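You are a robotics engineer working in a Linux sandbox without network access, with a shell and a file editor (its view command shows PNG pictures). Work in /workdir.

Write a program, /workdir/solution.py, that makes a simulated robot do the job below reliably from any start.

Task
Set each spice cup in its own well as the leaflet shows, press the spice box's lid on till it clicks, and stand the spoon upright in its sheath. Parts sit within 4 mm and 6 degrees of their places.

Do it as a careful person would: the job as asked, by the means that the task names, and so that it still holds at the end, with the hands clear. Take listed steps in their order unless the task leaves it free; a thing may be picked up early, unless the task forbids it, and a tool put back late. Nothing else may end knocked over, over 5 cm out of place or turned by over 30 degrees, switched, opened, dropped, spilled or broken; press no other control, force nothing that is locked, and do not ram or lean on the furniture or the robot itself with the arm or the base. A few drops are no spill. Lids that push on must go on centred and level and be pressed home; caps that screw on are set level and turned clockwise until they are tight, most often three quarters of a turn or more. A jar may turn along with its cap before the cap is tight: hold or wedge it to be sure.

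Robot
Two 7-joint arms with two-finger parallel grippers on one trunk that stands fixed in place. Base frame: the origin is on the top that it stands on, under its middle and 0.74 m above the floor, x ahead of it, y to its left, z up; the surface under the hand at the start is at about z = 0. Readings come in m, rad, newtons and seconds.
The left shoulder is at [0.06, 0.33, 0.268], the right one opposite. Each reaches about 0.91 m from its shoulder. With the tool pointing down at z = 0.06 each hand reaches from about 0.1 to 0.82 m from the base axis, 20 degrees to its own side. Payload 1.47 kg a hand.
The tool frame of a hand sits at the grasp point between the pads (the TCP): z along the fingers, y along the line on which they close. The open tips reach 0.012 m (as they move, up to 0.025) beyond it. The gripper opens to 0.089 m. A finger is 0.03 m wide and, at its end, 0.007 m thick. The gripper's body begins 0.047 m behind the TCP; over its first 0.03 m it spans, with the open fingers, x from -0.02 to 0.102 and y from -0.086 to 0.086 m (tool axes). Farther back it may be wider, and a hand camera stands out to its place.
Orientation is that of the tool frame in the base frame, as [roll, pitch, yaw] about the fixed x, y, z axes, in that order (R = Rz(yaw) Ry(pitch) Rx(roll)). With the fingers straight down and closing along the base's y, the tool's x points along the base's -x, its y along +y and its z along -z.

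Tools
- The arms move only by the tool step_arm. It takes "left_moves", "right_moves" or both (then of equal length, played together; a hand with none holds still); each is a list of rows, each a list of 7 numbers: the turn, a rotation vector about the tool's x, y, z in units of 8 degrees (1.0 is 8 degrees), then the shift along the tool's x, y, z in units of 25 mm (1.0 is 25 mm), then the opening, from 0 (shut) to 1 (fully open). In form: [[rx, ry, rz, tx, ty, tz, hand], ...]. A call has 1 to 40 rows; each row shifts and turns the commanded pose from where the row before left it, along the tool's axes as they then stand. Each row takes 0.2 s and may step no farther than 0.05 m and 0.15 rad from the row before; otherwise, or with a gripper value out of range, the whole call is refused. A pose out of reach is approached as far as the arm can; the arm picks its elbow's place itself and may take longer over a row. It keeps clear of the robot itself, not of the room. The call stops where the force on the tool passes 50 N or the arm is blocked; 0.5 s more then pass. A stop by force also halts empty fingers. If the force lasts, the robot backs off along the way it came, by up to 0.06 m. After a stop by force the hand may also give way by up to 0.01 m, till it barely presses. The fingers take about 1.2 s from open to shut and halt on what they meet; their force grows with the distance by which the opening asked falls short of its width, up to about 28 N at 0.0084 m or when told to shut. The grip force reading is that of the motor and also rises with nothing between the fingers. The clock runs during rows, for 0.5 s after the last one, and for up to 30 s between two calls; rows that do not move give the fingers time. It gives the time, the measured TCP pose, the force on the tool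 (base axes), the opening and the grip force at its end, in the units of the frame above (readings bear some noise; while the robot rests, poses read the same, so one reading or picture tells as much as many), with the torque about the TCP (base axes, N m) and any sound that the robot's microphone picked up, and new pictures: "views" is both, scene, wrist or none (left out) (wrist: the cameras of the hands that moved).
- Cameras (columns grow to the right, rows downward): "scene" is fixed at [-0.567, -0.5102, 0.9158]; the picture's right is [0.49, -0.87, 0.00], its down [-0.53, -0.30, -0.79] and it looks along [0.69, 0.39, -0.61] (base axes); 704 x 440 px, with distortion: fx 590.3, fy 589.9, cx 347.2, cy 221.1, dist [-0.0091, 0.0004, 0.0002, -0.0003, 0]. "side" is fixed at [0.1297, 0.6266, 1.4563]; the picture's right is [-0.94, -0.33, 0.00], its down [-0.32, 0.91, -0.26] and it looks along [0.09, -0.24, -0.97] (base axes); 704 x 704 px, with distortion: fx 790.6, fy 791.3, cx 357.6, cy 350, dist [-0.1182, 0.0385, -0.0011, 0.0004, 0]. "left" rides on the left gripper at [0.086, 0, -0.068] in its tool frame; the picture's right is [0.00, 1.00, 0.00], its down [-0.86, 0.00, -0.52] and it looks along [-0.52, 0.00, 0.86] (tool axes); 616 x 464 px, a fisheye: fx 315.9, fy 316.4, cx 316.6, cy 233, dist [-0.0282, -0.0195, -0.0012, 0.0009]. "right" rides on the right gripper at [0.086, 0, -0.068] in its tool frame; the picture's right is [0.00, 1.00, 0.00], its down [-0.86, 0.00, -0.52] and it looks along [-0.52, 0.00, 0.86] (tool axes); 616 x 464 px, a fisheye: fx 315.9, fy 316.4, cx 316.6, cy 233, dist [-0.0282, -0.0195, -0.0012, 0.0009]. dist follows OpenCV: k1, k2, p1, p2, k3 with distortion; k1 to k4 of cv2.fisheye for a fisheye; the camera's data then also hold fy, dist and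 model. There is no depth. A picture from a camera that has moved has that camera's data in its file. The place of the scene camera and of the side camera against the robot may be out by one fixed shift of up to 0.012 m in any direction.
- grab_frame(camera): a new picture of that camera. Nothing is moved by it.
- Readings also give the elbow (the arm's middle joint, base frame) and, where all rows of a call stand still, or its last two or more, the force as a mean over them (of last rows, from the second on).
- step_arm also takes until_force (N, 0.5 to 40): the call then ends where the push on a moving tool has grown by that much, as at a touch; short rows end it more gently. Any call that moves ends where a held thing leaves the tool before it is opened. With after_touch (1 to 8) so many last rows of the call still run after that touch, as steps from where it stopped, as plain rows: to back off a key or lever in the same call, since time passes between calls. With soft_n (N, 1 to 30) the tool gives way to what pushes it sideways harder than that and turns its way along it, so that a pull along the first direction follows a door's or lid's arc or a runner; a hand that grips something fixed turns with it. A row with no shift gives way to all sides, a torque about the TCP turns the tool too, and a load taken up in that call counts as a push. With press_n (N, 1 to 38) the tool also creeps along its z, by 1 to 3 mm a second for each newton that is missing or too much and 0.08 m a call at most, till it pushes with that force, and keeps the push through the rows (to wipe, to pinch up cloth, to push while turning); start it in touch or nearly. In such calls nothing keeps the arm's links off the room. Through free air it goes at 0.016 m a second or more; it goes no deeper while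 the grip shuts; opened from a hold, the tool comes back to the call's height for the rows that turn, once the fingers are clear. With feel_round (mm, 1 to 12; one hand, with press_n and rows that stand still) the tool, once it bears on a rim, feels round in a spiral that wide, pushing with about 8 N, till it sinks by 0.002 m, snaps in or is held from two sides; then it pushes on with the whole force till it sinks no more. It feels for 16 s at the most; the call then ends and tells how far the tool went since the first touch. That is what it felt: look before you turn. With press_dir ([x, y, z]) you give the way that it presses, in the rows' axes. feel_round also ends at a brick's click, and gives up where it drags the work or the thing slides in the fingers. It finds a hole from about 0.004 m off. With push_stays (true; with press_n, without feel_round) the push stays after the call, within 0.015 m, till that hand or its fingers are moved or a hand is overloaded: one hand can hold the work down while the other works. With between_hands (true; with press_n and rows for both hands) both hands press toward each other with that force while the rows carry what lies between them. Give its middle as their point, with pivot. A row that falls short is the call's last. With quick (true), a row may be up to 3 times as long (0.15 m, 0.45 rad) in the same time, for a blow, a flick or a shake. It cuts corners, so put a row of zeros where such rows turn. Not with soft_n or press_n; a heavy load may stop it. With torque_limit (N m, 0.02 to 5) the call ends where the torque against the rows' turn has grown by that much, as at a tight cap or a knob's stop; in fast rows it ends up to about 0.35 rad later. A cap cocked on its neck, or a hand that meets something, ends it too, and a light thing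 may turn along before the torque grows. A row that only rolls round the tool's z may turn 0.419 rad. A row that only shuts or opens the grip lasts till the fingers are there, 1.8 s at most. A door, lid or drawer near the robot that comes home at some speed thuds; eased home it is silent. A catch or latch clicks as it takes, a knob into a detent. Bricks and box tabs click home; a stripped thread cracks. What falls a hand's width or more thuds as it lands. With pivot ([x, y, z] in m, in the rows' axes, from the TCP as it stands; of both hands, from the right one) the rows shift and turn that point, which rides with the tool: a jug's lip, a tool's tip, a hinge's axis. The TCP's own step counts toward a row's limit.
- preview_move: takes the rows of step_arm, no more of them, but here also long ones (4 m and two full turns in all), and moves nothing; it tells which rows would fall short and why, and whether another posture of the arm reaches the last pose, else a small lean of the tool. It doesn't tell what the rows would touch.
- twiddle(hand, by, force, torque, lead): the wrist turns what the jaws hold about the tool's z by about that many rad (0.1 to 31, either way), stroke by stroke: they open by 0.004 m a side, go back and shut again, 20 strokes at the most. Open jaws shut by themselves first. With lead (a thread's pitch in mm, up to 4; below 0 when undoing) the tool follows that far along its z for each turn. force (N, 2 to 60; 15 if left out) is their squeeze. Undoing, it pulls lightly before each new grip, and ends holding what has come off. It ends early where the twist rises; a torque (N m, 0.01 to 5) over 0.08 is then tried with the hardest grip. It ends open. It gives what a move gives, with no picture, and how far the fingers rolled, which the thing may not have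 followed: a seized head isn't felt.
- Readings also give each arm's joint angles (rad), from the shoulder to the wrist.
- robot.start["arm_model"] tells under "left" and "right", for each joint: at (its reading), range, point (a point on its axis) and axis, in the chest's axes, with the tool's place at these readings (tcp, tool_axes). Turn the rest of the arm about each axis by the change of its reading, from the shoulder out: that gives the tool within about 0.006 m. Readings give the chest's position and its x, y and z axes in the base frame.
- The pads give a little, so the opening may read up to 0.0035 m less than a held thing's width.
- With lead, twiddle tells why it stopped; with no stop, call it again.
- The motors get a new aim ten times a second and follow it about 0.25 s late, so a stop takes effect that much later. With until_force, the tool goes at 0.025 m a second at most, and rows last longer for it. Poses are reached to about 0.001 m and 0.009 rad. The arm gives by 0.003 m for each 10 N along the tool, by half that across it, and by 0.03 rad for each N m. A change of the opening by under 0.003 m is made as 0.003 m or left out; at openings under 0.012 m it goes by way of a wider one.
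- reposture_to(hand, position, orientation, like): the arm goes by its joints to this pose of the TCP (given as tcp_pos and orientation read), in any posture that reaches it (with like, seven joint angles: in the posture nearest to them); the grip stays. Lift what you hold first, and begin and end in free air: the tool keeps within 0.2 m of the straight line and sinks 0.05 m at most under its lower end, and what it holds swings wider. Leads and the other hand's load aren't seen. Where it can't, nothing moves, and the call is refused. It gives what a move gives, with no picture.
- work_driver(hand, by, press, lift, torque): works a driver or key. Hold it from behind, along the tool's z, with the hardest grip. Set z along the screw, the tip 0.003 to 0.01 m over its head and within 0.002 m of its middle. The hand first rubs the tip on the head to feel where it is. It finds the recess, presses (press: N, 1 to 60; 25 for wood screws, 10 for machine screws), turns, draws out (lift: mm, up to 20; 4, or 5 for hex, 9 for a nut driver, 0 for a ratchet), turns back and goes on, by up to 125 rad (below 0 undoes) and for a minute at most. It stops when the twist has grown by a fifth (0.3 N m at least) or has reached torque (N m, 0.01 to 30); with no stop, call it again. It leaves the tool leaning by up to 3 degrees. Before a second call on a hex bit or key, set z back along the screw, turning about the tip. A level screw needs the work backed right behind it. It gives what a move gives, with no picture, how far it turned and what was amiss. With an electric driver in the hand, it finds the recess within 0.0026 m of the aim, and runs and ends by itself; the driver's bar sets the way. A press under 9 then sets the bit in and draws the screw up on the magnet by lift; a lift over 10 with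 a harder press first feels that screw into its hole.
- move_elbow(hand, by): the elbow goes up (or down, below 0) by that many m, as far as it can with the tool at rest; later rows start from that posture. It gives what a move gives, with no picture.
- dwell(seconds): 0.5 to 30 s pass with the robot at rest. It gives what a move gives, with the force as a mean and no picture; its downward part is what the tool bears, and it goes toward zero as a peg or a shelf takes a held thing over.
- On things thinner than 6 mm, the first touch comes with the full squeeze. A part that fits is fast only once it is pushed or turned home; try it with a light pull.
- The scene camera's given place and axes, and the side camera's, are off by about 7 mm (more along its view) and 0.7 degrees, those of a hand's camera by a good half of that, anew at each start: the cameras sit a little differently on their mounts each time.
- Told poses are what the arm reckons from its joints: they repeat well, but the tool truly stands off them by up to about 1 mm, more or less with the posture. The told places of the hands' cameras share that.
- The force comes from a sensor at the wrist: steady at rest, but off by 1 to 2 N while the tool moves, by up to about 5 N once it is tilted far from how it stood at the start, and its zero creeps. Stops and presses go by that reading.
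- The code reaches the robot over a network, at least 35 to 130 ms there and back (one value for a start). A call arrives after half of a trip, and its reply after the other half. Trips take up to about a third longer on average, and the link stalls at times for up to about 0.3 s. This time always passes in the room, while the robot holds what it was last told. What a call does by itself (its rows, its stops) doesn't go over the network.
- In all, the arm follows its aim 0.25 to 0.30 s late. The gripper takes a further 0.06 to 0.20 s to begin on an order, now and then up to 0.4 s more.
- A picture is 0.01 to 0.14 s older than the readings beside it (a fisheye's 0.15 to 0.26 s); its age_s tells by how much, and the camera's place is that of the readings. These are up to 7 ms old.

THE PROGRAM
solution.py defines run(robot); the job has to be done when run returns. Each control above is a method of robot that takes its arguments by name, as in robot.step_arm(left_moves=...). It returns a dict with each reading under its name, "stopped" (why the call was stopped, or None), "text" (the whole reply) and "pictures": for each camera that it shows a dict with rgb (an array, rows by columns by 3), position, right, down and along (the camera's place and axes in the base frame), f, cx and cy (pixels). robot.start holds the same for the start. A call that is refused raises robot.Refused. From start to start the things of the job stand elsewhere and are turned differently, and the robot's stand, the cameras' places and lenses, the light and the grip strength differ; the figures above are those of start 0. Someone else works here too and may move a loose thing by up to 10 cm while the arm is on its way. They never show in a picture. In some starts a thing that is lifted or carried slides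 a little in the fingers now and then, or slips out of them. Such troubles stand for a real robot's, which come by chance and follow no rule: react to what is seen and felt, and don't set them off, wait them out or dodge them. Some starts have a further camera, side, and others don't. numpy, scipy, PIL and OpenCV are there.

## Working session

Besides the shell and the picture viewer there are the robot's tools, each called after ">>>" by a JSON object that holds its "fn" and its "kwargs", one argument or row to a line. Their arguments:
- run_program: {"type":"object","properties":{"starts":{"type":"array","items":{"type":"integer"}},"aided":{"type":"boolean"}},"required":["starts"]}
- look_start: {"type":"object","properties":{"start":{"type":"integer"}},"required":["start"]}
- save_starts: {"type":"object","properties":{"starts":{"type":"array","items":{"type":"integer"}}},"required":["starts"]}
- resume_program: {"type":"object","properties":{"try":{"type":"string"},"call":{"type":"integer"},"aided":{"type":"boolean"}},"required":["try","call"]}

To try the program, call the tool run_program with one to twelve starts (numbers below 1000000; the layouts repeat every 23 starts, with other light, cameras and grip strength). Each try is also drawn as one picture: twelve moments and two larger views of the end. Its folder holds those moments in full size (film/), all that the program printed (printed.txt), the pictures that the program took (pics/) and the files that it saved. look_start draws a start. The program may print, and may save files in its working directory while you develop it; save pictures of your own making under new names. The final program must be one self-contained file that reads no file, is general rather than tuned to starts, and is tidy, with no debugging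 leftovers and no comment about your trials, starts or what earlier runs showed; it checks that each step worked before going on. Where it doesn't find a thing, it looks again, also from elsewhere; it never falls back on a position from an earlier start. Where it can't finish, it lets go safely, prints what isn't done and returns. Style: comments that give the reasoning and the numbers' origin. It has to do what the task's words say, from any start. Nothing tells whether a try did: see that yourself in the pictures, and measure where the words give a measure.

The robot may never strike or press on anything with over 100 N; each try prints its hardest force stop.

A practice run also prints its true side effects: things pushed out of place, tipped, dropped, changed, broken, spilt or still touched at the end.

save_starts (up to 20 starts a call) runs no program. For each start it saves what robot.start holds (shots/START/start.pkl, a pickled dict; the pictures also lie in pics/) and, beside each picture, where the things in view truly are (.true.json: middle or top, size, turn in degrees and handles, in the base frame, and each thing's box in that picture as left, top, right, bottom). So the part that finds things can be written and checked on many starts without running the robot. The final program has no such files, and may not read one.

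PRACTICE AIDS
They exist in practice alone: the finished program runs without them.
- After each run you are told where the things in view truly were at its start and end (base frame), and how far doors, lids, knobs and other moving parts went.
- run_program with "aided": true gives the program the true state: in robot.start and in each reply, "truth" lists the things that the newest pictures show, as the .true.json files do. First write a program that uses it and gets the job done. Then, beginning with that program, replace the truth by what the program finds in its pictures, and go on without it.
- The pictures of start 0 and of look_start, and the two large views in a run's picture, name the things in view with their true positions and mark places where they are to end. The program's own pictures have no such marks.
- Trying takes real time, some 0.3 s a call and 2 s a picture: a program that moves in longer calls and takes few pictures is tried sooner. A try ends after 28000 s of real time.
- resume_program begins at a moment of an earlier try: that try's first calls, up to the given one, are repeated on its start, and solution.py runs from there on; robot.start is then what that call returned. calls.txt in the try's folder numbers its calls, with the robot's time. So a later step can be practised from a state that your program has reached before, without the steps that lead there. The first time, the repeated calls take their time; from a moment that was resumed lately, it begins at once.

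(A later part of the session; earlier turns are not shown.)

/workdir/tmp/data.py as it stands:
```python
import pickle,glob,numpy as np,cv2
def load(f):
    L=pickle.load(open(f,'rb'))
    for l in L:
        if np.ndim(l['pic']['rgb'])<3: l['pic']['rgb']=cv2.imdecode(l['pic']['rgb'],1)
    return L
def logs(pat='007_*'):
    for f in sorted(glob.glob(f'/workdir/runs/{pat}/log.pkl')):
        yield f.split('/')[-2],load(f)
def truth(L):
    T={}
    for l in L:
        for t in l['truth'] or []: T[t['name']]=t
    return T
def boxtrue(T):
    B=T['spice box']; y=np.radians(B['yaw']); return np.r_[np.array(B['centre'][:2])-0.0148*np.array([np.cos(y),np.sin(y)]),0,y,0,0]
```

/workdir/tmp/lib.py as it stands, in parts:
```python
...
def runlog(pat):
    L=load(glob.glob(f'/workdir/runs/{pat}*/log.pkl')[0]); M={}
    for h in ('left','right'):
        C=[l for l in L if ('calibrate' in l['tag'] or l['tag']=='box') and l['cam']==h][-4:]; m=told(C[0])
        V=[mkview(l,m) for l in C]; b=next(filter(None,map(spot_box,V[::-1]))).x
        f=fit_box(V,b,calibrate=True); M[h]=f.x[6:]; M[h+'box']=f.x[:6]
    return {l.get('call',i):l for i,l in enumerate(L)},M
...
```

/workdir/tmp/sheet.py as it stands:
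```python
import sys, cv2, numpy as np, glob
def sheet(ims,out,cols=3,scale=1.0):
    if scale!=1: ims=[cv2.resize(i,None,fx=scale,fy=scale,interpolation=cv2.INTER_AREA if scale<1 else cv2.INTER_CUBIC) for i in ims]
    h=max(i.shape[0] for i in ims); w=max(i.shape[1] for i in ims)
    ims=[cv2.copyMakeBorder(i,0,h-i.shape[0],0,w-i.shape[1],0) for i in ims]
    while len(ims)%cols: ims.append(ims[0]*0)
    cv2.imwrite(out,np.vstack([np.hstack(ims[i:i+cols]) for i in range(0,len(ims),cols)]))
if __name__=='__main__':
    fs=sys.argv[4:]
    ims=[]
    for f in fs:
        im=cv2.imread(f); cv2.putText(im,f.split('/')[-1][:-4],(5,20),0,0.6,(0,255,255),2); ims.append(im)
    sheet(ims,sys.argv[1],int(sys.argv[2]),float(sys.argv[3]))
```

```bash
cd /workdir; sed -n 301,570p src/f_job.py; cat tmp/dev.py; cat tmp/brief.sh
```

```text
        goal = goal._replace(z=goal.z + height - place[2])
        if tipping > 20 * DEG:  # the hand leans over only where its room has been checked
            arm.go(goal._replace(lean=arm.pose.lean), 0.02)
        arm.go(goal, 0.02)

    def lower(self, place, yaw):
        """Set the held part down at that place; returns how much higher it came to rest."""
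        arm = self.arm
        arm.feel(arm.hold.pose(raised(place, -0.005), yaw), 3.0)
        print("high", round((arm.foot[2] - place[2]) * 1e3, 1))  # DEV
        return arm.foot[2] - place[2]

    def let_go(self, opening):
        arm = self.arm
        depth, arm.hold = arm.hold.depth, None
        arm.grip(opening)
        arm.go(backed(arm.pose, depth + 0.012), 0.006)

    def set_aside(self):
        """Set the held part down on a free piece of the table, with room to spare for the hand."""
        arm, hold, table = self.arm, self.arm.hold, self.table
        _, place, yaw = self.choose(
            ((cost, hold, hold.resting(spot, yaw), yaw)
             for cost, spot in table.free_spots(arm, max(hold.part.radius, 0.04))
             for yaw in arm.heading(spot) + TWISTS[3::6]), margin=0.035)
        self.carry(place, yaw)
        arm.go(hold.pose(raised(place, 0.035), yaw), 0.01)  # high enough for any slide in the hand
        self.lower(place, yaw)
        table.lose(hold.name, place)
        if not tilt_of(place) and hold.part is not LYING_CUP:
            table.loose[hold.name] = place
        self.let_go(hold.part.opening)

    def put_home(self, hover, leeway, choose_yaw):
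        """Line the held part up that far over its place, and lower it to within the leeway of it."""
        arm, hold, table = self.arm, self.arm.hold, self.table
        for _ in range(4):
            yaw = choose_yaw()
            self.carry(table.home(hold.name), yaw)
            for _ in range(2):  # the second look is from nearer, and sees any late slide
                view = arm.look()
                hold.measure(view)
                if not table.confirm_box(view, self.hidden(view)):
                    self.find_box()
                    break
                arm.go(hold.pose(raised(table.home(hold.name), hover), yaw), 0.008)
            else:
                if -0.003 < self.lower(table.home(hold.name), yaw) < leeway:
                    return
        raise Setback(f"the {hold.name} does not go down into its place")

    def roomiest_yaw(self):
        arm, home = self.arm, self.table.home(self.arm.hold.name)
        return self.choose((0.0, arm.hold, home, yaw) for yaw in arm.heading(home) + TWISTS)[2]

    # The leaflet's steps.

    def plan_seat(self, hold):
        """The cost and the yaw that leave the fingers room in the box and the hand outside it."""
        table, home = self.table, self.table.home(hold.name)
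        heading = self.arm.heading(home)

        def cost(twist):
            pose = hold.pose(home, heading + twist)
            points = hand_points(pose, CUP_RELEASE)
            return (max(0.0, 1 - table.finger_room(pose, CUP_RELEASE) / 0.004)
                    + table.crowding(points[points[:, 2] > 0.06]) + 0.04 * twist ** 2)

        return min((cost(twist), heading + twist) for twist in TWISTS)

    def cup_holds(self, name, place):
        aside = min((0.0, ASIDE, -ASIDE), key=lambda aside: (
            self.plan_seat(Hold(name, place, 0.0, aside=aside))[0] + 0.15 * (aside != 0)))
        for yaw in self.arm.heading(place) + TWISTS[::3]:
            yield 0.0, Hold(name, place, yaw, aside=aside)
            yield 0.3, Hold(name, place, yaw, aside=aside, opening=CUP_NARROW)
        yield from self.leaning_holds(name, place, 35)

    def seat_cup(self, name):
        table = self.table
        if name not in table.seated:
            if self.fetch(name, self.cup_holds):
                # A cup that misses its well stands 18 mm too high. One that is up to 11 mm short is
                # well inside it, with a finger's step on the next cup, and slides down when let go.
                self.put_home(WELL_TOP - FLOOR + 0.008, 0.012,
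                              lambda: self.plan_seat(self.arm.hold)[1])
                self.let_go(CUP_RELEASE)
            table.seated.append(name)
        self.check_cup(name)

    def check_cup(self, name):
        arm, table = self.arm, self.table
        arm.rise(0.14)
        for again in (False, True):
            if again:
                self.find_box()
            home = table.home(name)
            view = self.look_down(home, 0.16) if again else arm.look()
            fit = fit_cup([view], home, [0.002, 0.002, 0, 0, 0, 0])
            print("cup", name, ((fit.x - home)[:2] * 1e3).round(1), round(fit.quality, 2))  # DEV
            if fit.quality > 0.57 and table.is_home(name, fit.x):  # an empty well gives 0.5
                return
        table.seated.remove(name)
        table.lose(name, home)
        raise Setback(f"the {name} is not seen in its well")

    def lid_holds(self, name, place):
        for yaw in self.arm.heading(place) + TWISTS[::3]:
            yield 0.0, Hold(name, place, yaw)
        yield from self.leaning_holds(name, place, 20)

    def close_box(self):
        table = self.table
        if not table.closed:
            if self.fetch("lid", self.lid_holds):
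                for arm in self.arms:
                    arm.clicks = 0
                # A lid that rides on the rim instead of going round it stands 7 mm too high.
                self.put_home(0.018, 0.004, self.roomiest_yaw)
                self.let_go(LID.opening)
            table.closed = True
        if not (self.check_lid() and self.press_lid() and self.check_lid()):
            table.closed = False
            table.lose("lid", table.home("lid"))
            raise Setback("the lid is not on the box as it should be")

    def check_lid(self):
        """Whether the lid lies level and centred on the box, which may have been moved with it."""
        arm, table = self.arm, self.table
        arm.rise(0.15)
        arm.opening = FULL_OPENING
        view = self.look_down(table.box, 0.15, arm.polar(arm.pose)[3])
        if not table.confirm_box(view):
            try:
                self.find_box()
            except Setback:
                return False
            view = self.look_down(table.box, 0.15)
        fit = fit_lid([view], table.home("lid"), [0.003] * 3 + [0, 0.03, 0.03])
        print("lid", ((fit.x - table.home("lid")) * 1e3).round(1), fit.quality)  # DEV
        return fit.quality > 0.6 and table.is_home("lid", fit.x)

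    def press_lid(self):
        """Press on the middle of the knob with the shut fingers, harder each time, till it clicks."""
        arm = self.arm
        top = Pose(*self.table.box[:2], LID_REST + KNOB_TOP + tip_reach(0), arm.pose.yaw)
        arm.grip(0.0)
        arm.go(top._replace(z=top.z + 0.008), 0.015)
        arm.feel(top._replace(z=top.z - 0.006))
        if abs(arm.pose.z - top.z) > 0.004:
            raise Setback("the knob is not felt where it was seen")
        for force in (20, 30, 40):
            arm.feel(top._replace(z=top.z - 0.02), force)
            print("press", force, arm.reply.get("heard"), arm.pose.z - top.z)  # DEV
            arm.go(top._replace(z=top.z + 0.004), 0.008)
            if any(each.clicks for each in self.arms):
                return True
        return False

    def spoon_holds(self, name, place):
        """From above, the pads take the bowl by its faces, from either side.

        At full stretch the hand has to lean, and may have to come askew and turn the bowl square.
        """
        if tilt_of(place) > 25 * DEG:
            yield from self.fallen_holds(name, place)
            return
        home = self.table.home(name)
        for turn, askew, lean in product((0.0, np.pi), np.arange(-50, 51, 25) * DEG,
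                                         np.arange(-20, 21, 10) * DEG):
            yaw, twist = place[3] - turn + askew, wrap(home[3] - turn - self.arm.heading(home))
            hold = Hold(name, place, yaw, tilts_for(place, yaw)[0] + lean)
            hold.x[3] = turn
            yield 0.05 * twist ** 2 + 4 * (abs(askew) + abs(lean)), hold

    def find_spoon(self):
        """The spoon's place. In its stand, two slanting views tell which way its bowl faces."""
        table = self.table
        for _ in range(3):
            place = table.loose["spoon"] if "spoon" in table.loose else self.search("spoon")
            if "spoon" not in table.loose:
                return place
            arm = self.arm_for(place)
            arm.rise()
            arm.opening = SPOON.opening
            views = [self.look_down(place, TRAVEL_Z, twist * DEG) for twist in (45, -45)]
            if "spoon" in table.note(views[-1:], ["spoon"]):
                fit = fit_stand(views, table.loose["spoon"])
                print("stand", fit.x, fit.quality)  # DEV
                if fit.quality > 0.85:
                    table.loose["spoon"] = fit.x
                    return raised(fit.x, FLOOR)
            else:
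                table.lose("spoon", place)
        raise Setback("the spoon does not stay in its place")

    def spoon_yaw(self):
        arm, home = self.arm, self.table.home("spoon")
        if abs(arm.hold.x[5]) > 25 * DEG:
            return self.roomiest_yaw()
        heading = arm.heading(home)
        return heading + np.clip(wrap(home[3] - arm.hold.x[3] - heading), *TWISTS[[0, -1]])

    def stand_spoon(self):
        """A spoon that was lying goes in from the side first, and is then set right from above."""
        table = self.table
        for _ in range(4):
            place = self.find_spoon()
            hold = self.approach("spoon", place, self.spoon_holds)
            self.take(hold)
            if hold.x[5] < LEANS[0] - 15 * DEG:  # too far from upright to enter the sheath
                self.set_aside()
                continue
            # A spoon that misses the sheath's mouth stands 36 mm too high.
            self.put_home(SHEATH_TOP - FLOOR + 0.012, 0.024, self.spoon_yaw)
            table.lose("spoon", table.home("spoon"))
            self.let_go(0.03)
            if abs(hold.x[5]) < 25 * DEG and self.check_spoon():
                return
        raise Setback("the spoon does not stand upright in its sheath")

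    def check_spoon(self):
        """Seen from over the box, the spoon stands clear against the table."""
        arm, table, home = self.arm, self.table, self.table.home("spoon")
        arm.rise()
        views = [self.look_down(home, TRAVEL_Z, home[3] + side * DEG - arm.heading(home))
                 for side in (130, 230)]
        fit = fit_spoon(views, home, [0.002, 0.002, 0.002, 0, 0.05, 0.05], hidden=table.lookalikes())
        print("spoon", ((fit.x - home) * 1e3).round(1), round(fit.quality, 2), round(fit.shown, 2))  # DEV
        return fit.quality > 0.6 and fit.shown > 0.3 and table.is_home("spoon", fit.x)

    def persist(self, step):
        """Try a step till it works, each time with an empty hand."""
        for tries_left in reversed(range(TRIES)):
            try:
                if self.arm.hold:
                    self.set_aside()
                return step()
            except Setback as setback:
                print(f"Setback: {setback}.")
                if isinstance(setback, Slip):
                    self.table.lose(setback.name, setback.place)
                if not tries_left:
                    raise


def run(robot):
    job = Job(robot)
    steps = [("finding the parts", job.prepare),
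             *((f"setting the {name} in its well", partial(job.seat_cup, name)) for name in WELLS),
             ("pressing the lid on", job.close_box),
             ("standing the spoon in its sheath", job.stand_spoon)]
    try:
        while steps:
            job.persist(steps[0][1])
            steps.pop(0)
    except Setback:
        print("Not done:", "; ".join(name for name, _ in steps))
        with suppress(Setback):
            if job.arm.hold:
                job.set_aside()
    with suppress(Setback):
        job.arm.park()

# ---- development harness (not part of the final program)
import zlib as _zlib, base64 as _b64, pickle as _pickle, builtins as _b, traceback as _tb, sys as _sys, time as _time
_run = run
_STATE = None
_DROP = None
_MODEL = {'left': {'point': [[0.06, 0.33, 0.0]], 'axis': [[0.0, 0.0, -1.0]]}, 'right': {'point': [[0.06, -0.33, 0.0]], 'axis': [[0.0, 0.0, 1.0]]}}
def run(robot):
    global print
    out = open('out.txt', 'w'); log = []; calls = [0]; notes = []; last = {}
    def P(*a):
        _b.print(f'[{calls[0]}]', *a, file=out, flush=True)
        if str(a[0]).startswith(('Setback', 'Not', 'MOVED')): notes.append(f'[{calls[0]}] ' + ' '.join(map(str, a))[:90])
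    print = P
    def stack():
        f = _sys._getframe(2); names = []
        while f and f.f_code.co_name != 'run':
            if f.f_code.co_name not in ('persist', 'snapped', 'step', '<listcomp>', '<lambda>'): names.append(f.f_code.co_name)
            f = f.f_back
        return '/'.join(names[::-1])
    rng = np.random.default_rng(_zlib.crc32(np.asarray(robot.start['pictures']['left']['rgb']).tobytes()) if not _STATE else 0)
    begin = dict(robot.start)
    if _STATE:
        fake = dict(right=[1, 0, 0], down=[0, 1, 0], along=[0, 0, 1], position=np.zeros(3))
        begin['pictures'] = dict(left=fake, right=fake); begin.setdefault('arm_model', _MODEL); begin.setdefault('chest position', [0, 0, .2679])
    plan = _DROP(rng) if _DROP else {}
    class Spy:
        start = begin; Refused = robot.Refused
        def __getattr__(self, name):
            def call(**k):
                tag = stack(); arm = last.get('job') and last['job'].arm
                if name == 'step_arm' and tag.endswith('put_home/carry/go') and plan.get(arm.hold.name):
                    key = arm.name + '_moves'; rows = k[key]; where, lean, roll, dx, dy = plan[arm.hold.name].pop(0)
                    P('MOVED DROP', arm.hold.name, round(where, 2), round(lean), round(roll), round(dx, 3), round(dy, 3))
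                    up = -(0.004 + arm.hold.part.radius * np.sin(np.radians(max(abs(lean), abs(roll))))) / 0.025
                    rows = rows[:max(1, int(len(rows) * where))] + [[0, 0, 0, dx / .1, dy / .1, up / 4, 0]] * 4 + [[roll / 80, lean / 80, 0, 0, 0, 0, 0]] * 10
                    for i in range(0, len(rows), 40): robot.step_arm(**{key: rows[i:i + 40]}); calls[0] += 1
                    robot.step_arm(**{key: [[0] * 6 + [min(1, (arm.hold.part.width + .03) / .089)]]}); calls[0] += 1
                    k = {key: [[-roll / 80, -lean / 80, 0, 0, 0, -0.12, 0.9]] * 10 + [[0] * 7] * 8}
                r = getattr(robot, name)(**k); calls[0] += 1
                if name != 'preview_move':
                    h = k.get('hand') or ('left' if 'left_moves' in k else 'right')
                    _b.print(f"[{calls[0]}]    {tag} {h[0]} t={r['time']} p={r[h+'_tcp_pos']} w={r[h+'_grip_width']} F={r[h+'_force']} J={np.round(r[h+'_joint angles'],1).tolist()}",
                             r['stopped'] or '', r.get('heard') or '', file=out, flush=True)
                elif 'short' in r['text']: _b.print(f'[{calls[0]}]    preview', r['text'][:150], file=out)
                for cam, pic in r['pictures'].items():
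                    log.append(dict(tag=tag, call=calls[0], cam=cam, pic=pic, state={a: v for a, v in r.items() if a not in ('pictures', 'truth')}, truth=r.get('truth')))
                return r
            return call
    _persist = Job.persist; index = [0]; snaps = {}
    state = _pickle.loads(_zlib.decompress(_b64.b64decode(_STATE))) if _STATE else None
    def persist(job, step):
        index[0] += 1; last['job'] = job
        if state and index[0] < state['index']: return
        if state and index[0] == state['index']:
            job.table.__dict__.update(state['table']); job.arm = job.arms[state['arm']]; calls[0] = state['call']
            for a, m in zip(job.arms, state['mounts']): a.mount[:] = m; a.opening = float(a.read('grip_width'))
        def snapped():
            snaps[calls[0]] = _zlib.compress(_pickle.dumps(dict(index=index[0], call=calls[0], table=job.table.__dict__, arm=job.arms.index(job.arm), mounts=[a.mount for a in job.arms])))
            P('STEP', index[0]); return step()
        return _persist(job, snapped)
    Job.persist = persist
    t0 = _time.process_time()
    try: _run(Spy())
    except BaseException: P('Not done: crash'); _tb.print_exc(file=out); notes.append(_tb.format_exc()[-200:])
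    for l in log: l['pic'] = dict(l['pic'], rgb=cv2.imencode('.png', np.asarray(l['pic']['rgb']))[1])
    _pickle.dump(log, open('log.pkl', 'wb')); _pickle.dump(snaps, open('snaps.pkl', 'wb'))
    _b.print(f'cpu {_time.process_time()-t0:.0f}', '; '.join(n[:60] for n in notes if 'Not' in n or 'Trace' in n or 'Error' in n), sum('Setback' in n for n in notes), 'setbacks')
#!/bin/bash
# brief.sh RUN [width] : non-motion lines, without routine ones
grep -v '^\[[0-9]*\]    ' /workdir/runs/$1/out.txt | grep -vE '^\[[0-9]+\] (box|STEP|high -?[01]\.|cup .* (0\.[7-9][0-9]*|1\.0)$|pre .* (0\.[89][0-9]*|1\.0)$|fallen cup \[\]|chosen 0\.[0-2])' | sed -E 's/np.float64\(([^)]*)\)/\1/g' | python3 -c "
import sys,re
for l in sys.stdin:
    l=l.rstrip()
    m=re.match(r'(\[\d+\] (lying|fallen) \w+) (\[\(.*)',l)
    if m: l=m.group(1)+' '+str(sorted(eval(m.group(3)),reverse=True)[:3])
    print(l[:${2:-150}])"
```

```bash
cd /workdir; for s in 6 8 9 10; do echo == $s; bash tmp/brief.sh 026_start$s 130 | sed -n '/DROP/,$p' | head -60; done; cat tmp/lib.py | head -60; cat tmp/show.py; cat tmp/fal.py; cat tmp/t4.py | head -30
```

```text
== 6
[247] MOVED DROP lid 0.81 -4 -3 0 0
[250] Setback: the lid slipped out of the fingers.
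[255] strays []
[263] fallen lid [(0.83, 0.84, 15), (0.83, 0.84, 15), (0.83, 0.84, 15)]
[263] MOVED fallen lid [0.4247 0.1757 0.0542] 15 0.83
[265] detour [0.022 0.004 0.039]
[276] fallen lid [(0.85, 0.8, 15), (0.85, 0.8, 15), (0.85, 0.8, 15)]
[276] MOVED fallen lid [0.4246 0.1756 0.0541] 15 0.85
[290] hold lid [ 0.7  0.1  0.1  0.   3.5 -4.7] 0.68
[292] hold lid [-0.1  0.3  0.1  0.   4.3 -6. ] 0.74
[300] lid [-0.1 -0.  -0.6  0.   3.6  4.4] 0.8868778280542986
[304] press 20 snap -0.0014000000000000123
[309] lid [-0.1  0.  -1.7  0.   2.4  4.4] 0.8918918918918919
[314] stand [0.71879203 0.42040226 0.         4.43540957 0.         0.        ] 0.9751765225066196
[324] MOVED DROP spoon 0.64 -6 0 0 0
[327] Setback: the spoon slipped out of the fingers.
[332] strays [[0.548, 0.13, 0.026]]
[332] detour [ 1.    -0.007  0.005]
[338] detour [ 0.005 -0.03   0.046]
[345] fallen spoon []
[346] detour [ 0.046 -0.019  0.03 ]
[352] detour [0.03  0.004 0.083]
[358] fallen spoon []
[368] fallen spoon []
[391] strays [[0.543, 0.164, 0.026], [0.349, 0.275, 0.026]]
[394] detour [ 0.007 -0.015  0.079]
[400] fallen spoon []
[410] fallen spoon []
[430] strays [[0.542, 0.157, 0.026]]
[432] detour [ 0.005 -0.018  0.074]
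[438] fallen spoon []
[438] Setback: the spoon is not found.
[443] strays [[0.548, 0.13, 0.026]]
[443] detour [ 1.    -0.007  0.005]
[448] detour [ 0.004 -0.031  0.046]
[454] fallen spoon []
[455] detour [ 0.045 -0.019  0.03 ]
[461] detour [0.03  0.003 0.083]
[467] fallen spoon []
[477] fallen spoon []
[500] strays [[0.543, 0.164, 0.026], [0.35, 0.275, 0.026]]
[503] detour [ 0.008 -0.015  0.079]
[509] fallen spoon []
[519] fallen spoon []
[539] strays [[0.542, 0.156, 0.026]]
[541] detour [ 0.003 -0.02   0.074]
[547] fallen spoon []
[547] Setback: the spoon is not found.
[552] strays [[0.548, 0.13, 0.026]]
[552] detour [ 1.    -0.007  0.005]
[557] detour [ 0.003 -0.03   0.046]
[563] fallen spoon []
[564] detour [ 0.046 -0.019  0.03 ]
[570] detour [0.03  0.004 0.083]
[576] fallen spoon []
[586] fallen spoon []
[609] strays [[0.544, 0.166, 0.026], [0.348, 0.275, 0.026]]
[612] detour [ 0.008 -0.014  0.08 ]
[618] fallen spoon []
[628] fallen spoon []
== 8
[250] MOVED DROP lid 0.58 1 3 0 0
[253] Setback: the lid slipped out of the fingers.
[258] strays [[0.487, 0.192, 0.026]]
[266] fallen lid [(0.82, 0.84, 13), (0.82, 0.84, 13), (0.82, 0.84, 13)]
[266] MOVED fallen lid [0.4867 0.1894 0.0501] 13 0.82
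[266] detour [0.156 0.003 0.018]
[273] detour [ 0.018 -0.019  0.008]
[283] fallen lid [(0.84, 0.82, 13), (0.84, 0.82, 13), (0.84, 0.82, 13)]
[283] MOVED fallen lid [0.4866 0.1893 0.0502] 13 0.84
[296] hold lid [ 0.7  0.6  0.   0.  -6.5 -0.8] 0.69
[298] hold lid [-0.   0.6  0.   0.  -6.2 -1.5] 0.68
[305] lid [-0.1 -0.1 -0.3  0.   4.1  2.6] 0.8577777777777778
[309] press 20 snap -0.00180000000000001
[314] lid [-0.1 -0.  -1.3  0.   2.6  3. ] 0.8539823008849557
[319] stand [0.56524941 0.52704095 0.         3.32900718 0.         0.        ] 0.9792532372985436
[328] MOVED DROP spoon 0.41 7 3 0 0
[331] Setback: the spoon slipped out of the fingers.
[336] strays [[0.536, 0.211, 0.026]]
[344] fallen spoon [(0.95, 1.0, 89)]
[344] MOVED fallen spoon [0.5347 0.2144 0.0057] 89 0.95
[349] detour [ 0.03  -0.018  0.012]
[358] fallen spoon [(0.95, 1.0, 89)]
[358] MOVED fallen spoon [0.5347 0.2147 0.0056] 89 0.95
[362] chosen 3.23 -110 5 0.0 0.04
[381] strays [[0.604, 0.254, 0.026]]
[383] detour [ 0.029 -0.01   0.057]
[391] fallen spoon [(0.97, 1.0, 88)]
[391] MOVED fallen spoon [0.5997 0.2576 0.0065] 88 0.97
[391] detour [0.125 0.008 0.029]
[398] detour [ 0.029 -0.017  0.001]
[409] fallen spoon [(0.97, 1.0, 89)]
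[409] MOVED fallen spoon [0.5993 0.2569 0.0059] 89 0.97
[413] chosen 2.26 30 25 0.0 0.04
[423] hold spoon [-0.3  0.1 -1.   0.   6.9  0.1] 0.74
[425] hold spoon [  4.3  -0.6  -5.9   0.  -12.3 -28.7] 0.51
[425] MOVED in hand spoon [4.3, -0.6, -5.9, 0.0, -12.3, -28.7]
[427] high 17.8
[435] strays []
[439] detour [ 0.031 -0.013  0.011]
[448] fallen spoon [(0.93, 0.58, 2)]
[448] MOVED fallen spoon [0.3232 0.0346 0.0541] 2 0.93
[453] detour [ 0.031 -0.013  0.017]
[462] fallen spoon [(0.94, 0.59, 5)]
[462] MOVED fallen spoon [0.3232 0.0343 0.0544] 5 0.94
[466] chosen 0.47 -2 0 0.0 0.04
[474] hold spoon [ 0.1  0.6  0.6  0.  -4.3  6.5] 0.9
[476] hold spoon [ 0.   0.6  0.1  0.  -3.9 29.4] 0.93
[485] spoon [ 0.1  0.2 -0.2  0.   2.5 -2.8] 0.97 0.63
== 9
[233] MOVED DROP lid 0.79 0 1 0 0
[236] Setback: the lid slipped out of the fingers.
[241] strays [[0.521, 0.225, 0.026], [0.474, 0.254, 0.026]]
[249] fallen lid [(0.08, 0.83, 17), (0.08, 0.82, 17), (0.08, 0.8, 5)]
[259] fallen lid [(0.1, 0.86, 18), (0.09, 0.87, 18), (0.08, 0.93, 26)]
[269] fallen lid [(0.81, 0.84, 15), (0.81, 0.84, 15), (0.81, 0.84, 15)]
[269] MOVED fallen lid [0.4575 0.1841 0.0535] 15 0.81
[269] detour [ 0.15  -0.009  0.003]
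[276] detour [ 0.004 -0.023  0.023]
[286] fallen lid [(0.82, 0.82, 15), (0.82, 0.82, 15), (0.82, 0.82, 15)]
[286] MOVED fallen lid [0.4577 0.1841 0.0538] 15 0.82
[300] hold lid [-0.   0.2  0.4  0.  11.9 -1.8] 0.69
[302] hold lid [ 0.   0.2  0.   0.  11.6 -3. ] 0.72
[310] lid [-0.1  0.  -0.6  0.   2.1  3.2] 0.9166666666666666
[314] press 20 snap -0.0014000000000000123
[318] lid [-0.1  0.  -1.5  0.   1.8  2.7] 0.8947368421052632
[323] stand [0.47641675 0.4893478  0.         3.46623519 0.         0.        ] 0.970157471644092
[333] MOVED DROP spoon 0.15 6 -7 0 0
[336] Setback: the spoon slipped out of the fingers.
[341] strays [[0.44, 0.457, 0.026]]
[349] fallen spoon [(0.98, 0.98, 91)]
[349] MOVED fallen spoon [0.4346 0.461  0.0055] 91 0.98
[357] fallen spoon [(0.99, 0.99, 90)]
[357] MOVED fallen spoon [0.4346 0.4613 0.0057] 90 0.99
[361] chosen 8.02 130 25 0.0 0.04
[372] hold spoon [ 1.1 -0.2 -0.7  0.   6.8  5.4] 0.85
[374] hold spoon [ 12.7   0.6 -13.    0.   32.4  12.1] 0.72
[374] MOVED in hand spoon [12.7, 0.6, -13.0, 0.0, 32.4, 12.1]
[376] high 34.6
[377] chosen 1.2 90 -60 0.014513713801233575 0.04
[380] hold spoon [ -2.4   0.7  -1.    0.   19.5 -57.6] 0.72
[382] hold spoon [  7.2   1.1  -8.8   0.   27.3 -22.6] 0.74
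[382] MOVED in hand spoon [7.2, 1.1, -8.8, 0.0, 27.3, -22.6]
[384] high 45.3
[385] chosen 5.72 90 -60 0.019302673360344434 0.04
[388] hold spoon [ -1.9   0.6  -0.6   0.   22.3 -70.3] 0.68
[388] MOVED in hand spoon [-1.9, 0.6, -0.6, 0.0, 22.3, -70.3]
[390] hold spoon [  1.2   0.7  -2.9   0.   17.7 -42.9] 0.67
[390] MOVED in hand spoon [1.2, 0.7, -2.9, 0.0, 17.7, -42.9]
[392] Setback: the spoon slipped out of the fingers.
[398] strays []
[406] fallen spoon [(0.95, 0.63, 31)]
[406] MOVED fallen spoon [0.3218 0.0996 0.073 ] 31 0.95
[415] fallen spoon [(0.8, 0.55, 31)]
[415] MOVED fallen spoon [0.3197 0.0971 0.0673] 31 0.8
[419] chosen 0.43 90 25 0.0 0.04
[429] hold spoon [-0.8  0.4 -4.8  0.   5.6 29.8] 0.76
[429] MOVED in hand spoon [-0.8, 0.4, -4.8, 0.0, 5.6, 29.8]
[431] hold spoon [-1.   0.2  1.1  0.   3.8 55.4] 0.77
[433] high 22.3
[440] spoon [-1.7  1.  -2.   0.   2.7 16.1] 0.62 0.63
== 10
[287] MOVED DROP lid 0.36 -1 2 0 0
[290] Setback: the lid slipped out of the fingers.
[295] strays [[0.473, 0.228, 0.026]]
[303] fallen lid [(0.87, 0.88, 13), (0.87, 0.88, 13), (0.87, 0.88, 13)]
[303] MOVED fallen lid [0.477  0.2166 0.0499] 13 0.87
[311] fallen lid [(0.85, 0.88, 13), (0.85, 0.88, 13), (0.85, 0.88, 13)]
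[311] MOVED fallen lid [0.4769 0.2165 0.05  ] 13 0.85
[324] hold lid [ 0.2 -0.1  0.   0.  -4.6  2.3] 0.69
[326] hold lid [-0.1 -0.2 -0.   0.  -5.1  2.8] 0.71
[333] lid [ 0.   0.  -0.2  0.  -1.6  0.9] 0.8478260869565217
[337] press 20 snap -0.0006000000000000033
[341] lid [-0.   0.  -1.3  0.  -0.1  2.7] 0.8879310344827587
[346] stand [0.66108729 0.5015997  0.         3.76230344 0.         0.        ] 0.9828272048122635
[355] MOVED DROP spoon 0.53 8 -5 0 0
[358] Setback: the spoon slipped out of the fingers.
[363] strays [[0.439, 0.333, 0.026]]
[371] fallen spoon [(0.98, 1.0, 90)]
[371] MOVED fallen spoon [0.4354 0.338  0.0054] 90 0.98
[379] fallen spoon [(0.98, 1.0, 90)]
[379] MOVED fallen spoon [0.4354 0.3381 0.0053] 90 0.98
[383] chosen 2.67 150 25 0.0 0.04
[390] chosen 0.96 -60 -60 0.00031707506324570045 0.04
[394] hold spoon [  2.9  -0.2  -2.9   0.   -9.6 -12.6] 0.72
[394] MOVED in hand spoon [2.9, -0.2, -2.9, 0.0, -9.6, -12.6]
[396] hold spoon [  5.1  -0.2  -7.5   0.  -23.1  50. ] 0.79
[396] MOVED in hand spoon [5.1, -0.2, -7.5, 0.0, -23.1, 50.0]
[398] high 47.8
[400] chosen 5.17 -50 -60 0.008345306882135799 0.04
[403] hold spoon [  2.   -0.4  -2.    0.  -19.5  60.9] 0.76
[403] MOVED in hand spoon [2.0, -0.4, -2.0, 0.0, -19.5, 60.9]
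[405] hold spoon [  2.1  -0.6  -2.7   0.  -20.8  62.2] 0.72
[405] MOVED in hand spoon [2.1, -0.6, -2.7, 0.0, -20.8, 62.2]
[407] high 39.3
[408] chosen 5.79 -50 -60 0.01235192156742048 0.04
[411] hold spoon [  5.6  -0.1   2.3   0.    0.2 -59.4] 0.67
[411] MOVED in hand spoon [5.6, -0.1, 2.3, 0.0, 0.2, -59.4]
[413] hold spoon [   3.5    0.    -0.6    0.     9.6 -102.5] 0.61
[413] MOVED in hand spoon [3.5, 0.0, -0.6, 0.0, 9.6, -102.5]
[415] high 34.4
[416] chosen 6.6 -50 -60 0.02144658742582805 0.04
[419] hold spoon [-1.6 -0.2 -2.3  0.   8.4  3.1] 0.64
[419] MOVED in hand spoon [-1.6, -0.2, -2.3, 0.0, 8.4, 3.1]
[421] hold spoon [  1.1  -0.1   1.    0.    4.  -29.2] 0.63
[423] high 33.7
[423] Setback: the spoon does not go down into its place.
[446] high 9.2
[454] strays [[0.443, 0.338, 0.026]]
[462] fallen spoon [(0.98, 1.0, 91)]
[462] MOVED fallen spoon [0.4371 0.3437 0.0054] 91 0.98
[471] fallen spoon [(0.98, 1.0, 91)]
[471] MOVED fallen spoon [0.4371 0.3435 0.0051] 91 0.98
[475] chosen 2.34 -30 25 0.0 0.04
[481] chosen 1.0 -60 -60 0.0007334476375560777 0.04
[485] hold spoon [ 4.6 -0.3 -5.7  0.  -1.9 25.4] 0.85
[485] MOVED in hand spoon [4.6, -0.3, -5.7, 0.0, -1.9, 25.4]
[487] hold spoon [ 0.3 -0.4 -1.6  0.   1.9 46. ] 0.77
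[487] MOVED in hand spoon [0.3, -0.4, -1.6, 0.0, 1.9, 46.0]
[489] high 44.0
[491] chosen 4.82 -70 -60 0.005625785569193699 0.04
[494] hold spoon [-1.3  0.1  2.5  0.  -5.  42.7] 0.92
import sys,pickle,glob,numpy as np,cv2
from data import *
from sheet import sheet
np.set_printoptions(precision=4,suppress=True,linewidth=200)
for f in sorted(glob.glob('/workdir/src/[a-z]_*.py')): exec(compile(open(f).read(),f,'exec'))
def mkview(l,mount):
    h=l['cam']; s=l['state']
    return View(l['pic'],mount,np.array(s[h+'_tcp_pos']),Rotation.from_euler('xyz',s[h+'_orientation']).as_matrix(),s[h+'_grip_width'])
def draw(v,edges,placed=None,scale=2,im=None,col=(0,0,255)):
    if im is None: im=cv2.resize(np.ascontiguousarray(v.picture['rgb'][:,:,::-1]),None,fx=scale,fy=scale,interpolation=cv2.INTER_CUBIC)
    for e in edges:
        p=e.points if hasattr(e,'points') else e
        for u in v.project(put(p,*placed) if placed else p): cv2.circle(im,tuple(np.round((u+0.5)*scale-0.5).astype(int)),1,col,-1)
    return im
def runlog(pat):
    L=load(glob.glob(f'/workdir/runs/{pat}*/log.pkl')[0]); M={}
    for h in ('left','right'):
        C=[l for l in L if ('calibrate' in l['tag'] or l['tag']=='box') and l['cam']==h][-4:]; m=told(C[0])
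        V=[mkview(l,m) for l in C]; b=next(filter(None,map(spot_box,V[::-1]))).x
        f=fit_box(V,b,calibrate=True); M[h]=f.x[6:]; M[h+'box']=f.x[:6]
    return {l.get('call',i):l for i,l in enumerate(L)},M
def tplace(l,name):
    t=[t for t in l['truth'] if t['name'].startswith(name)]
    if not t: return None
    t=t[0]
    if name=='spice box': return boxtrue({name:t})
    return np.r_[t['centre'][:2],t['foot_top_z'][0],t['yaw']*DEG,0,0]

def told(l):
    h=l['cam']; s=l['state']; A=Rotation.from_euler('xyz',s[h+'_orientation']).as_matrix(); p=l['pic']
    return np.r_[(p['position']-s[h+'_tcp_pos'])@A, Rotation.from_matrix(A.T@np.array([p['right'],p['down'],p['along']]).T).as_rotvec()]
import sys,cv2
from data import *
from sheet import sheet
# show.py RUN cols scale call... (a-b for ranges)
L=load(glob.glob(f'/workdir/runs/{sys.argv[1]}*/log.pkl')[0]); want=[[int(x) for x in a.split('-')] for a in sys.argv[4:]]
ims=[]
for l in L:
    if any(w[0]<=l['call']<=w[-1] for w in want):
        im=l['pic']['rgb'][:,:,::-1].copy(); cv2.putText(im,f"{l['call']} {'/'.join(l['tag'].split('/')[-3:-1])}",(5,25),0,0.8,(0,255,255),2); ims.append(im)
sheet(ims,'/workdir/tmp/a.png',int(sys.argv[2]),float(sys.argv[3]))
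# fal.py RUN name calls... : zoomed crops round the true place of a part
import sys
from lib import *
ims=[]
for spec in sys.argv[1:]:
    run,name,rng=spec.split(':'); a,b=map(int,rng.split('-'))
    L,M=runlog(run); last=None
    for c,l in L.items():
        t=[t for t in l['truth'] or [] if t['name'].startswith(name)]
        if t: last=t[0]
        if a<=c<=b and last:
            v=mkview(l,M[l['cam']]); u=v.project(np.array(last['centre'])).astype(int); r=50
            u=np.clip(u,0,[615,463]); im=np.pad(v.picture['rgb'][:,:,::-1],((r,r),(r,r),(0,0)))[u[1]:u[1]+2*r,u[0]:u[0]+2*r]
            im=cv2.resize(im,None,fx=2,fy=2,interpolation=cv2.INTER_CUBIC); cv2.putText(im,f"{run[4:]} {c} t{last.get('tilt')}",(3,15),0,.5,(0,255,255),1); ims.append(im)
            if t: T=t[0]
    print(spec,T['centre'],T.get('tilt'))
sheet(ims,'/workdir/tmp/a.png',6,1.0)
from lib import *
import sys
def rounds(run):
    L,M=runlog(run); cur=[]; T={}
    for c,l in L.items():
        for t in l['truth'] or []: T[t['name']]=t
        if 'look_round' in l['tag']:
            if cur and (len(cur)==4): yield cur,dict(T0); cur=[]
            cur.append((c,mkview(l,M[l['cam']]))); T0=dict(T)
        elif cur: yield cur,dict(T0); cur=[]
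if __name__=='__main__':
  for run,name,firsts in (('020_start3','salt',(63,81,119,127)),('020_start3','turmeric',(268,277)),('020_start2','salt',(64,73)),('020_start2','cardamom',(274,282)),('020_start3','cardamom',(370,))):
    for cur,T in rounds(run):
        if not any(abs(cur[0][0]-f)<=1 for f in firsts): continue
        t=T[name+' cup']; V=[v for _,v in cur]; near=np.array(t['centre'])+[.006,.005,0]
        def show(f): return (round(float(f.quality),2),round(float(f.shown),2),round(tilt_of(f.x)/DEG),((put(np.array([0,0,.021]),*frame(f.x))-t['centre'])*1e3).round().astype(int).tolist())
        O=list(fit_overturned(V,near,[]))
        print(run,name,cur[0][0],t['tilt'],'disc',show(O[0]),'lying',max(map(show,O[1:])),'mouth',max(map(show,fit_mouths(V,name,near,[])),default=None))
  L,M=runlog('013_start4'); V=[mkview(L[c],M[L[c]['cam']]) for c in (133,135,137)]; t=[t for t in L[133]['truth'] if t['name'].startswith('must')][0]; near=np.array(t['centre']); O=list(fit_overturned(V,near,[]))
  print(t['tilt'],'disc',show(O[0]),'lying',max(map(show,O[1:])),'mouth',max(map(show,fit_mouths(V,'mustard seed',near,[])),default=None))
```

```bash
cd /workdir/tmp; python show.py 026_start10 4 0.55 386-412; grep -E '^\[(38[3-9]|39[0-9])\]' ../runs/026_start10/out.txt | cut -c1-220
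```

```text
[383] chosen 2.67 150 25 0.0 0.04
[384]    stand_spoon/approach/travel/go l t=684.2 p=[0.4784, 0.3124, 0.1694] w=0.0405 F=[-0.3, -0.1, 0.6] J=[0.0, -0.1, 0.0, 2.3, 0.0, 0.9, 2.6]  
[385]    stand_spoon/approach/go l t=685.8 p=[0.3831, 0.3718, 0.1278] w=0.0405 F=[0.6, -0.5, 0.6] J=[0.1, -0.5, -0.3, 3.0, 0.4, 0.4, 2.0]  
[386]    stand_spoon/take/go l t=687.2 p=[0.4012, 0.3606, 0.0816] w=0.0405 F=[0.2, -0.9, 1.0] J=[0.4, -0.3, -0.6, 2.9, 0.7, 0.2, 1.8]  
[387]    stand_spoon/take/feel l t=692.0 p=[0.422, 0.3465, 0.0284] w=0.0405 F=[-0.8, -1.0, 3.8] J=[1.2, 0.2, -1.2, 2.7, 1.6, 0.4, 1.1] stopped in row 20 (left hand): the force on the tool changed by as much as was asked;
[388]    stand_spoon/take/grip l t=693.4 p=[0.4216, 0.3468, 0.0293] w=0.0099 F=[-1.4, -0.9, 7.2] J=[1.2, 0.1, -1.2, 2.7, 1.6, 0.4, 1.1]  
[389]    stand_spoon/take/look l t=694.1 p=[0.4217, 0.3468, 0.0293] w=0.0099 F=[-1.3, -1.1, 7.1] J=[1.2, 0.1, -1.2, 2.7, 1.6, 0.4, 1.1]  
[390] chosen 0.96 -60 -60 0.00031707506324570045 0.04
[391]    stand_spoon/put_home/carry/lift/go l t=696.7 p=[0.4208, 0.3461, 0.1492] w=0.0099 F=[0.1, -0.4, 0.7] J=[0.2, -0.5, -0.3, 2.8, 0.3, 0.4, 2.2]  
[392]    stand_spoon/put_home/carry/go l t=704.0 p=[0.2682, 0.2553, 0.1945] w=0.0099 F=[0.1, -0.7, 0.4] J=[1.1, -0.7, -0.4, 2.7, -0.5, 1.5, -0.5]  
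[393]    stand_spoon/put_home/carry/go l t=707.2 p=[0.268, 0.2557, 0.1956] w=0.0099 F=[0.3, -0.9, 0.7] J=[0.5, -1.7, -1.4, 3.0, -0.5, 1.3, -1.2]  
[394]    stand_spoon/put_home/look l t=707.9 p=[0.268, 0.2558, 0.1954] w=0.0099 F=[0.3, -0.7, 0.7] J=[0.5, -1.7, -1.4, 3.0, -0.5, 1.3, -1.2]  
[394] hold spoon [  2.9  -0.2  -2.9   0.   -9.6 -12.6] 0.72
[394] MOVED in hand spoon [2.9, -0.2, -2.9, 0.0, -9.6, -12.6]
[394] box [ 0.  -0.2 -0.1 -2.3  0.   0. ] 0.95 0.69
[395]    stand_spoon/put_home/go l t=710.6 p=[0.2683, 0.2544, 0.1171] w=0.0099 F=[0.5, -0.2, 0.8] J=[0.5, -1.5, -1.8, 3.0, -0.8, 1.1, -1.4]  
[396]    stand_spoon/put_home/look l t=711.4 p=[0.2683, 0.2543, 0.1172] w=0.0099 F=[0.2, -0.6, 0.8] J=[0.5, -1.5, -1.8, 3.0, -0.8, 1.1, -1.4]  
[396] hold spoon [  5.1  -0.2  -7.5   0.  -23.1  50. ] 0.79
[396] MOVED in hand spoon [5.1, -0.2, -7.5, 0.0, -23.1, 50.0]
[396] box [ 0.4  0.2 -0.5 -4.9  0.   0. ] 0.91 0.77
[397]    stand_spoon/put_home/go l t=712.5 p=[0.2692, 0.2511, 0.1094] w=0.0099 F=[-0.1, -0.5, 0.8] J=[0.5, -1.5, -1.8, 3.0, -0.8, 1.1, -1.4]  
[398]    stand_spoon/put_home/lower/feel l t=713.5 p=[0.2694, 0.2511, 0.1082] w=0.0099 F=[0.2, -0.6, 1.2] J=[0.5, -1.5, -1.8, 3.0, -0.8, 1.1, -1.4] stopped in row 2 (left hand): the force on the tool changed by as much a
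[398] high 47.8
[399]    preview left hand would fall short: row 1, 2, 3, 4, 5, 6, 7, 8 (row 1: joint 4 at its end (1 is at the shoulder); short by 0.002 m and 0.087 rad; another post
```

View /workdir/tmp/a.png

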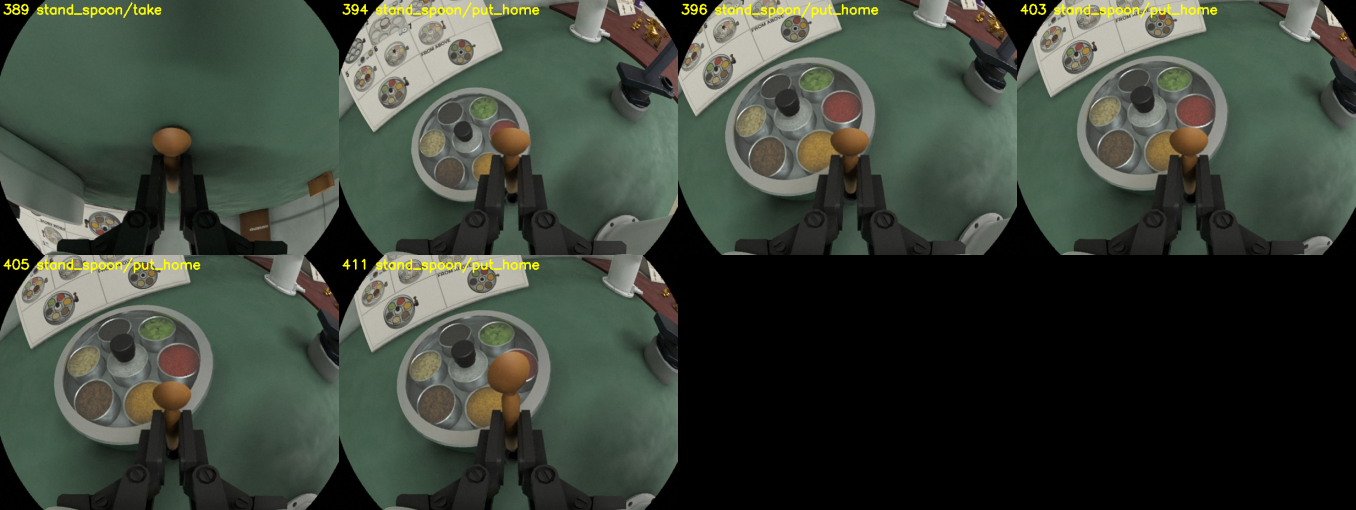

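```bash
cd /workdir/tmp; python show.py 026_start9 4 0.55 350-392; grep -E '^\[(36[1-9])\]' ../runs/026_start9/out.txt | cut -c1-200; ls ../runs/026_start9; python - <<E
from lib import *
L,M=runlog('026_start9')
for c,l in L.items():
    if c>320:
        for t in l['truth'] or []:
            if 'stand' in t['name'] or t['name']=='spice box': print(c,t['name'],t['centre'],t.get('yaw'), end='; ')
E
```

```text
[361] chosen 8.02 130 25 0.0 0.04
[362]    stand_spoon/approach/travel/go l t=682.0 p=[0.4753, 0.4316, 0.1692] w=0.04 F=[0.3, -0.1, 0.2] J=[-0.3, -0.1, 0.0, 2.3, 0.0, 0.9, 2.3]  
[363]    stand_spoon/approach/go l t=683.8 p=[0.3841, 0.4976, 0.1282] w=0.04 F=[0.8, 0.0, 0.4] J=[-0.3, -0.3, -0.3, 2.7, 0.6, 0.7, 1.4]  
[364]    stand_spoon/take/go l t=685.2 p=[0.4013, 0.4867, 0.0818] w=0.04 F=[0.4, -0.2, 0.4] J=[-0.2, -0.1, -0.3, 2.7, 0.8, 0.5, 1.3]  
[365]    stand_spoon/take/feel l t=689.8 p=[0.4207, 0.4699, 0.0282] w=0.04 F=[0.3, 0.2, 0.9] J=[-0.2, 0.1, -0.3, 2.6, 1.2, 0.5, 1.0]  
[366]    stand_spoon/take/grip l t=691.2 p=[0.422, 0.4704, 0.029] w=0.0099 F=[0.6, -0.8, 3.5] J=[-0.2, 0.1, -0.3, 2.6, 1.2, 0.5, 1.0]  
[367]    stand_spoon/take/look l t=692.0 p=[0.422, 0.4705, 0.029] w=0.0099 F=[0.8, -0.8, 3.2] J=[-0.2, 0.1, -0.3, 2.6, 1.2, 0.5, 1.0]  
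[368] chosen 0.15 90 -60 0.0006950348816729513 0.04
[369]    stand_spoon/put_home/carry/lift/go l t=694.9 p=[0.4211, 0.4704, 0.1701] w=0.0099 F=[0.5, -0.2, 0.2] J=[-0.3, -0.3, -0.3, 2.6, 0.5, 0.7, 1.6]  
calls.txt
film
film.png
log.pkl
out.txt
pics
printed.txt
snaps.pkl
solution.py
321 spice box [0.391, 0.15, 0.02] -141.0; 321 spoon stand [0.476, 0.49, 0.014] -161.0; 323 spice box [0.391, 0.15, 0.02] -141.0; 323 spoon stand [0.476, 0.49, 0.014] -161.0; 329 spice box [0.391, 0.15, 0.02] -141.0; 329 spoon stand [0.476, 0.49, 0.014] -161.0; 332 spice box [0.391, 0.15, 0.02] -141.0; 332 spoon stand [0.476, 0.49, 0.014] -161.0; 339 spice box [0.391, 0.15, 0.02] -141.0; 339 spoon stand [0.476, 0.49, 0.014] -161.0; 341 spice box [0.391, 0.15, 0.02] -141.0; 341 spoon stand [0.476, 0.49, 0.014] -161.0; 343 spice box [0.391, 0.15, 0.02] -141.0; 343 spoon stand [0.476, 0.49, 0.014] -161.0; 345 spice box [0.391, 0.15, 0.02] -141.0; 345 spoon stand [0.476, 0.49, 0.014] -161.0; 347 spice box [0.391, 0.15, 0.02] -141.0; 347 spoon stand [0.476, 0.49, 0.014] -161.0; 349 spice box [0.391, 0.15, 0.02] -141.0; 349 spoon stand [0.476, 0.49, 0.014] -161.0; 351 spice box [0.391, 0.15, 0.02] -141.0; 351 spoon stand [0.476, 0.49, 0.014] -161.0; 353 spice box [0.391, 0.15, 0.02] -141.0; 353 spoon stand [0.476, 0.49, 0.014] -161.0; 355 spice box [0.391, 0.15, 0.02] -141.0; 355 spoon stand [0.476, 0.49, 0.014] -161.0; 357 spice box [0.391, 0.15, 0.02] -141.0; 357 spoon stand [0.476, 0.49, 0.014] -161.0; 367 spice box [0.391, 0.15, 0.02] -141.0; 367 spoon stand [0.476, 0.49, 0.014] -161.0; 372 spice box [0.391, 0.15, 0.02] -141.0; 374 spice box [0.391, 0.15, 0.02] -141.0; 380 spice box [0.391, 0.15, 0.02] -141.0; 382 spice box [0.391, 0.15, 0.02] -141.0; 388 spice box [0.391, 0.15, 0.02] -141.0; 390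 spice box [0.391, 0.15, 0.02] -141.0; 390 spoon stand [0.476, 0.49, 0.014] -161.0; 396 spice box [0.391, 0.15, 0.02] -141.0; 398 spice box [0.391, 0.15, 0.02] -141.0; 400 spice box [0.391, 0.15, 0.02] -141.0; 402 spice box [0.391, 0.15, 0.02] -141.0; 404 spice box [0.391, 0.15, 0.02] -141.0; 404 spoon stand [0.476, 0.49, 0.014] -161.0; 406 spice box [0.391, 0.15, 0.02] -141.0; 406 spoon stand [0.476, 0.49, 0.014] -161.0; 409 spice box [0.391, 0.15, 0.02] -141.0; 411 spice box [0.391, 0.15, 0.02] -141.0; 413 spice box [0.391, 0.15, 0.02] -141.0; 413 spoon stand [0.476, 0.49, 0.014] -161.0; 415 spice box [0.391, 0.15, 0.02] -141.0; 415 spoon stand [0.476, 0.49, 0.014] -161.0; 425 spice box [0.391, 0.15, 0.02] -141.0; 425 spoon stand [0.476, 0.49, 0.014] -161.0; 429 spice box [0.391, 0.15, 0.02] -141.0; 431 spice box [0.391, 0.15, 0.02] -141.0; 438 spice box [0.391, 0.15, 0.02] -141.0; 440 spice box [0.391, 0.15, 0.02] -141.0; 
```

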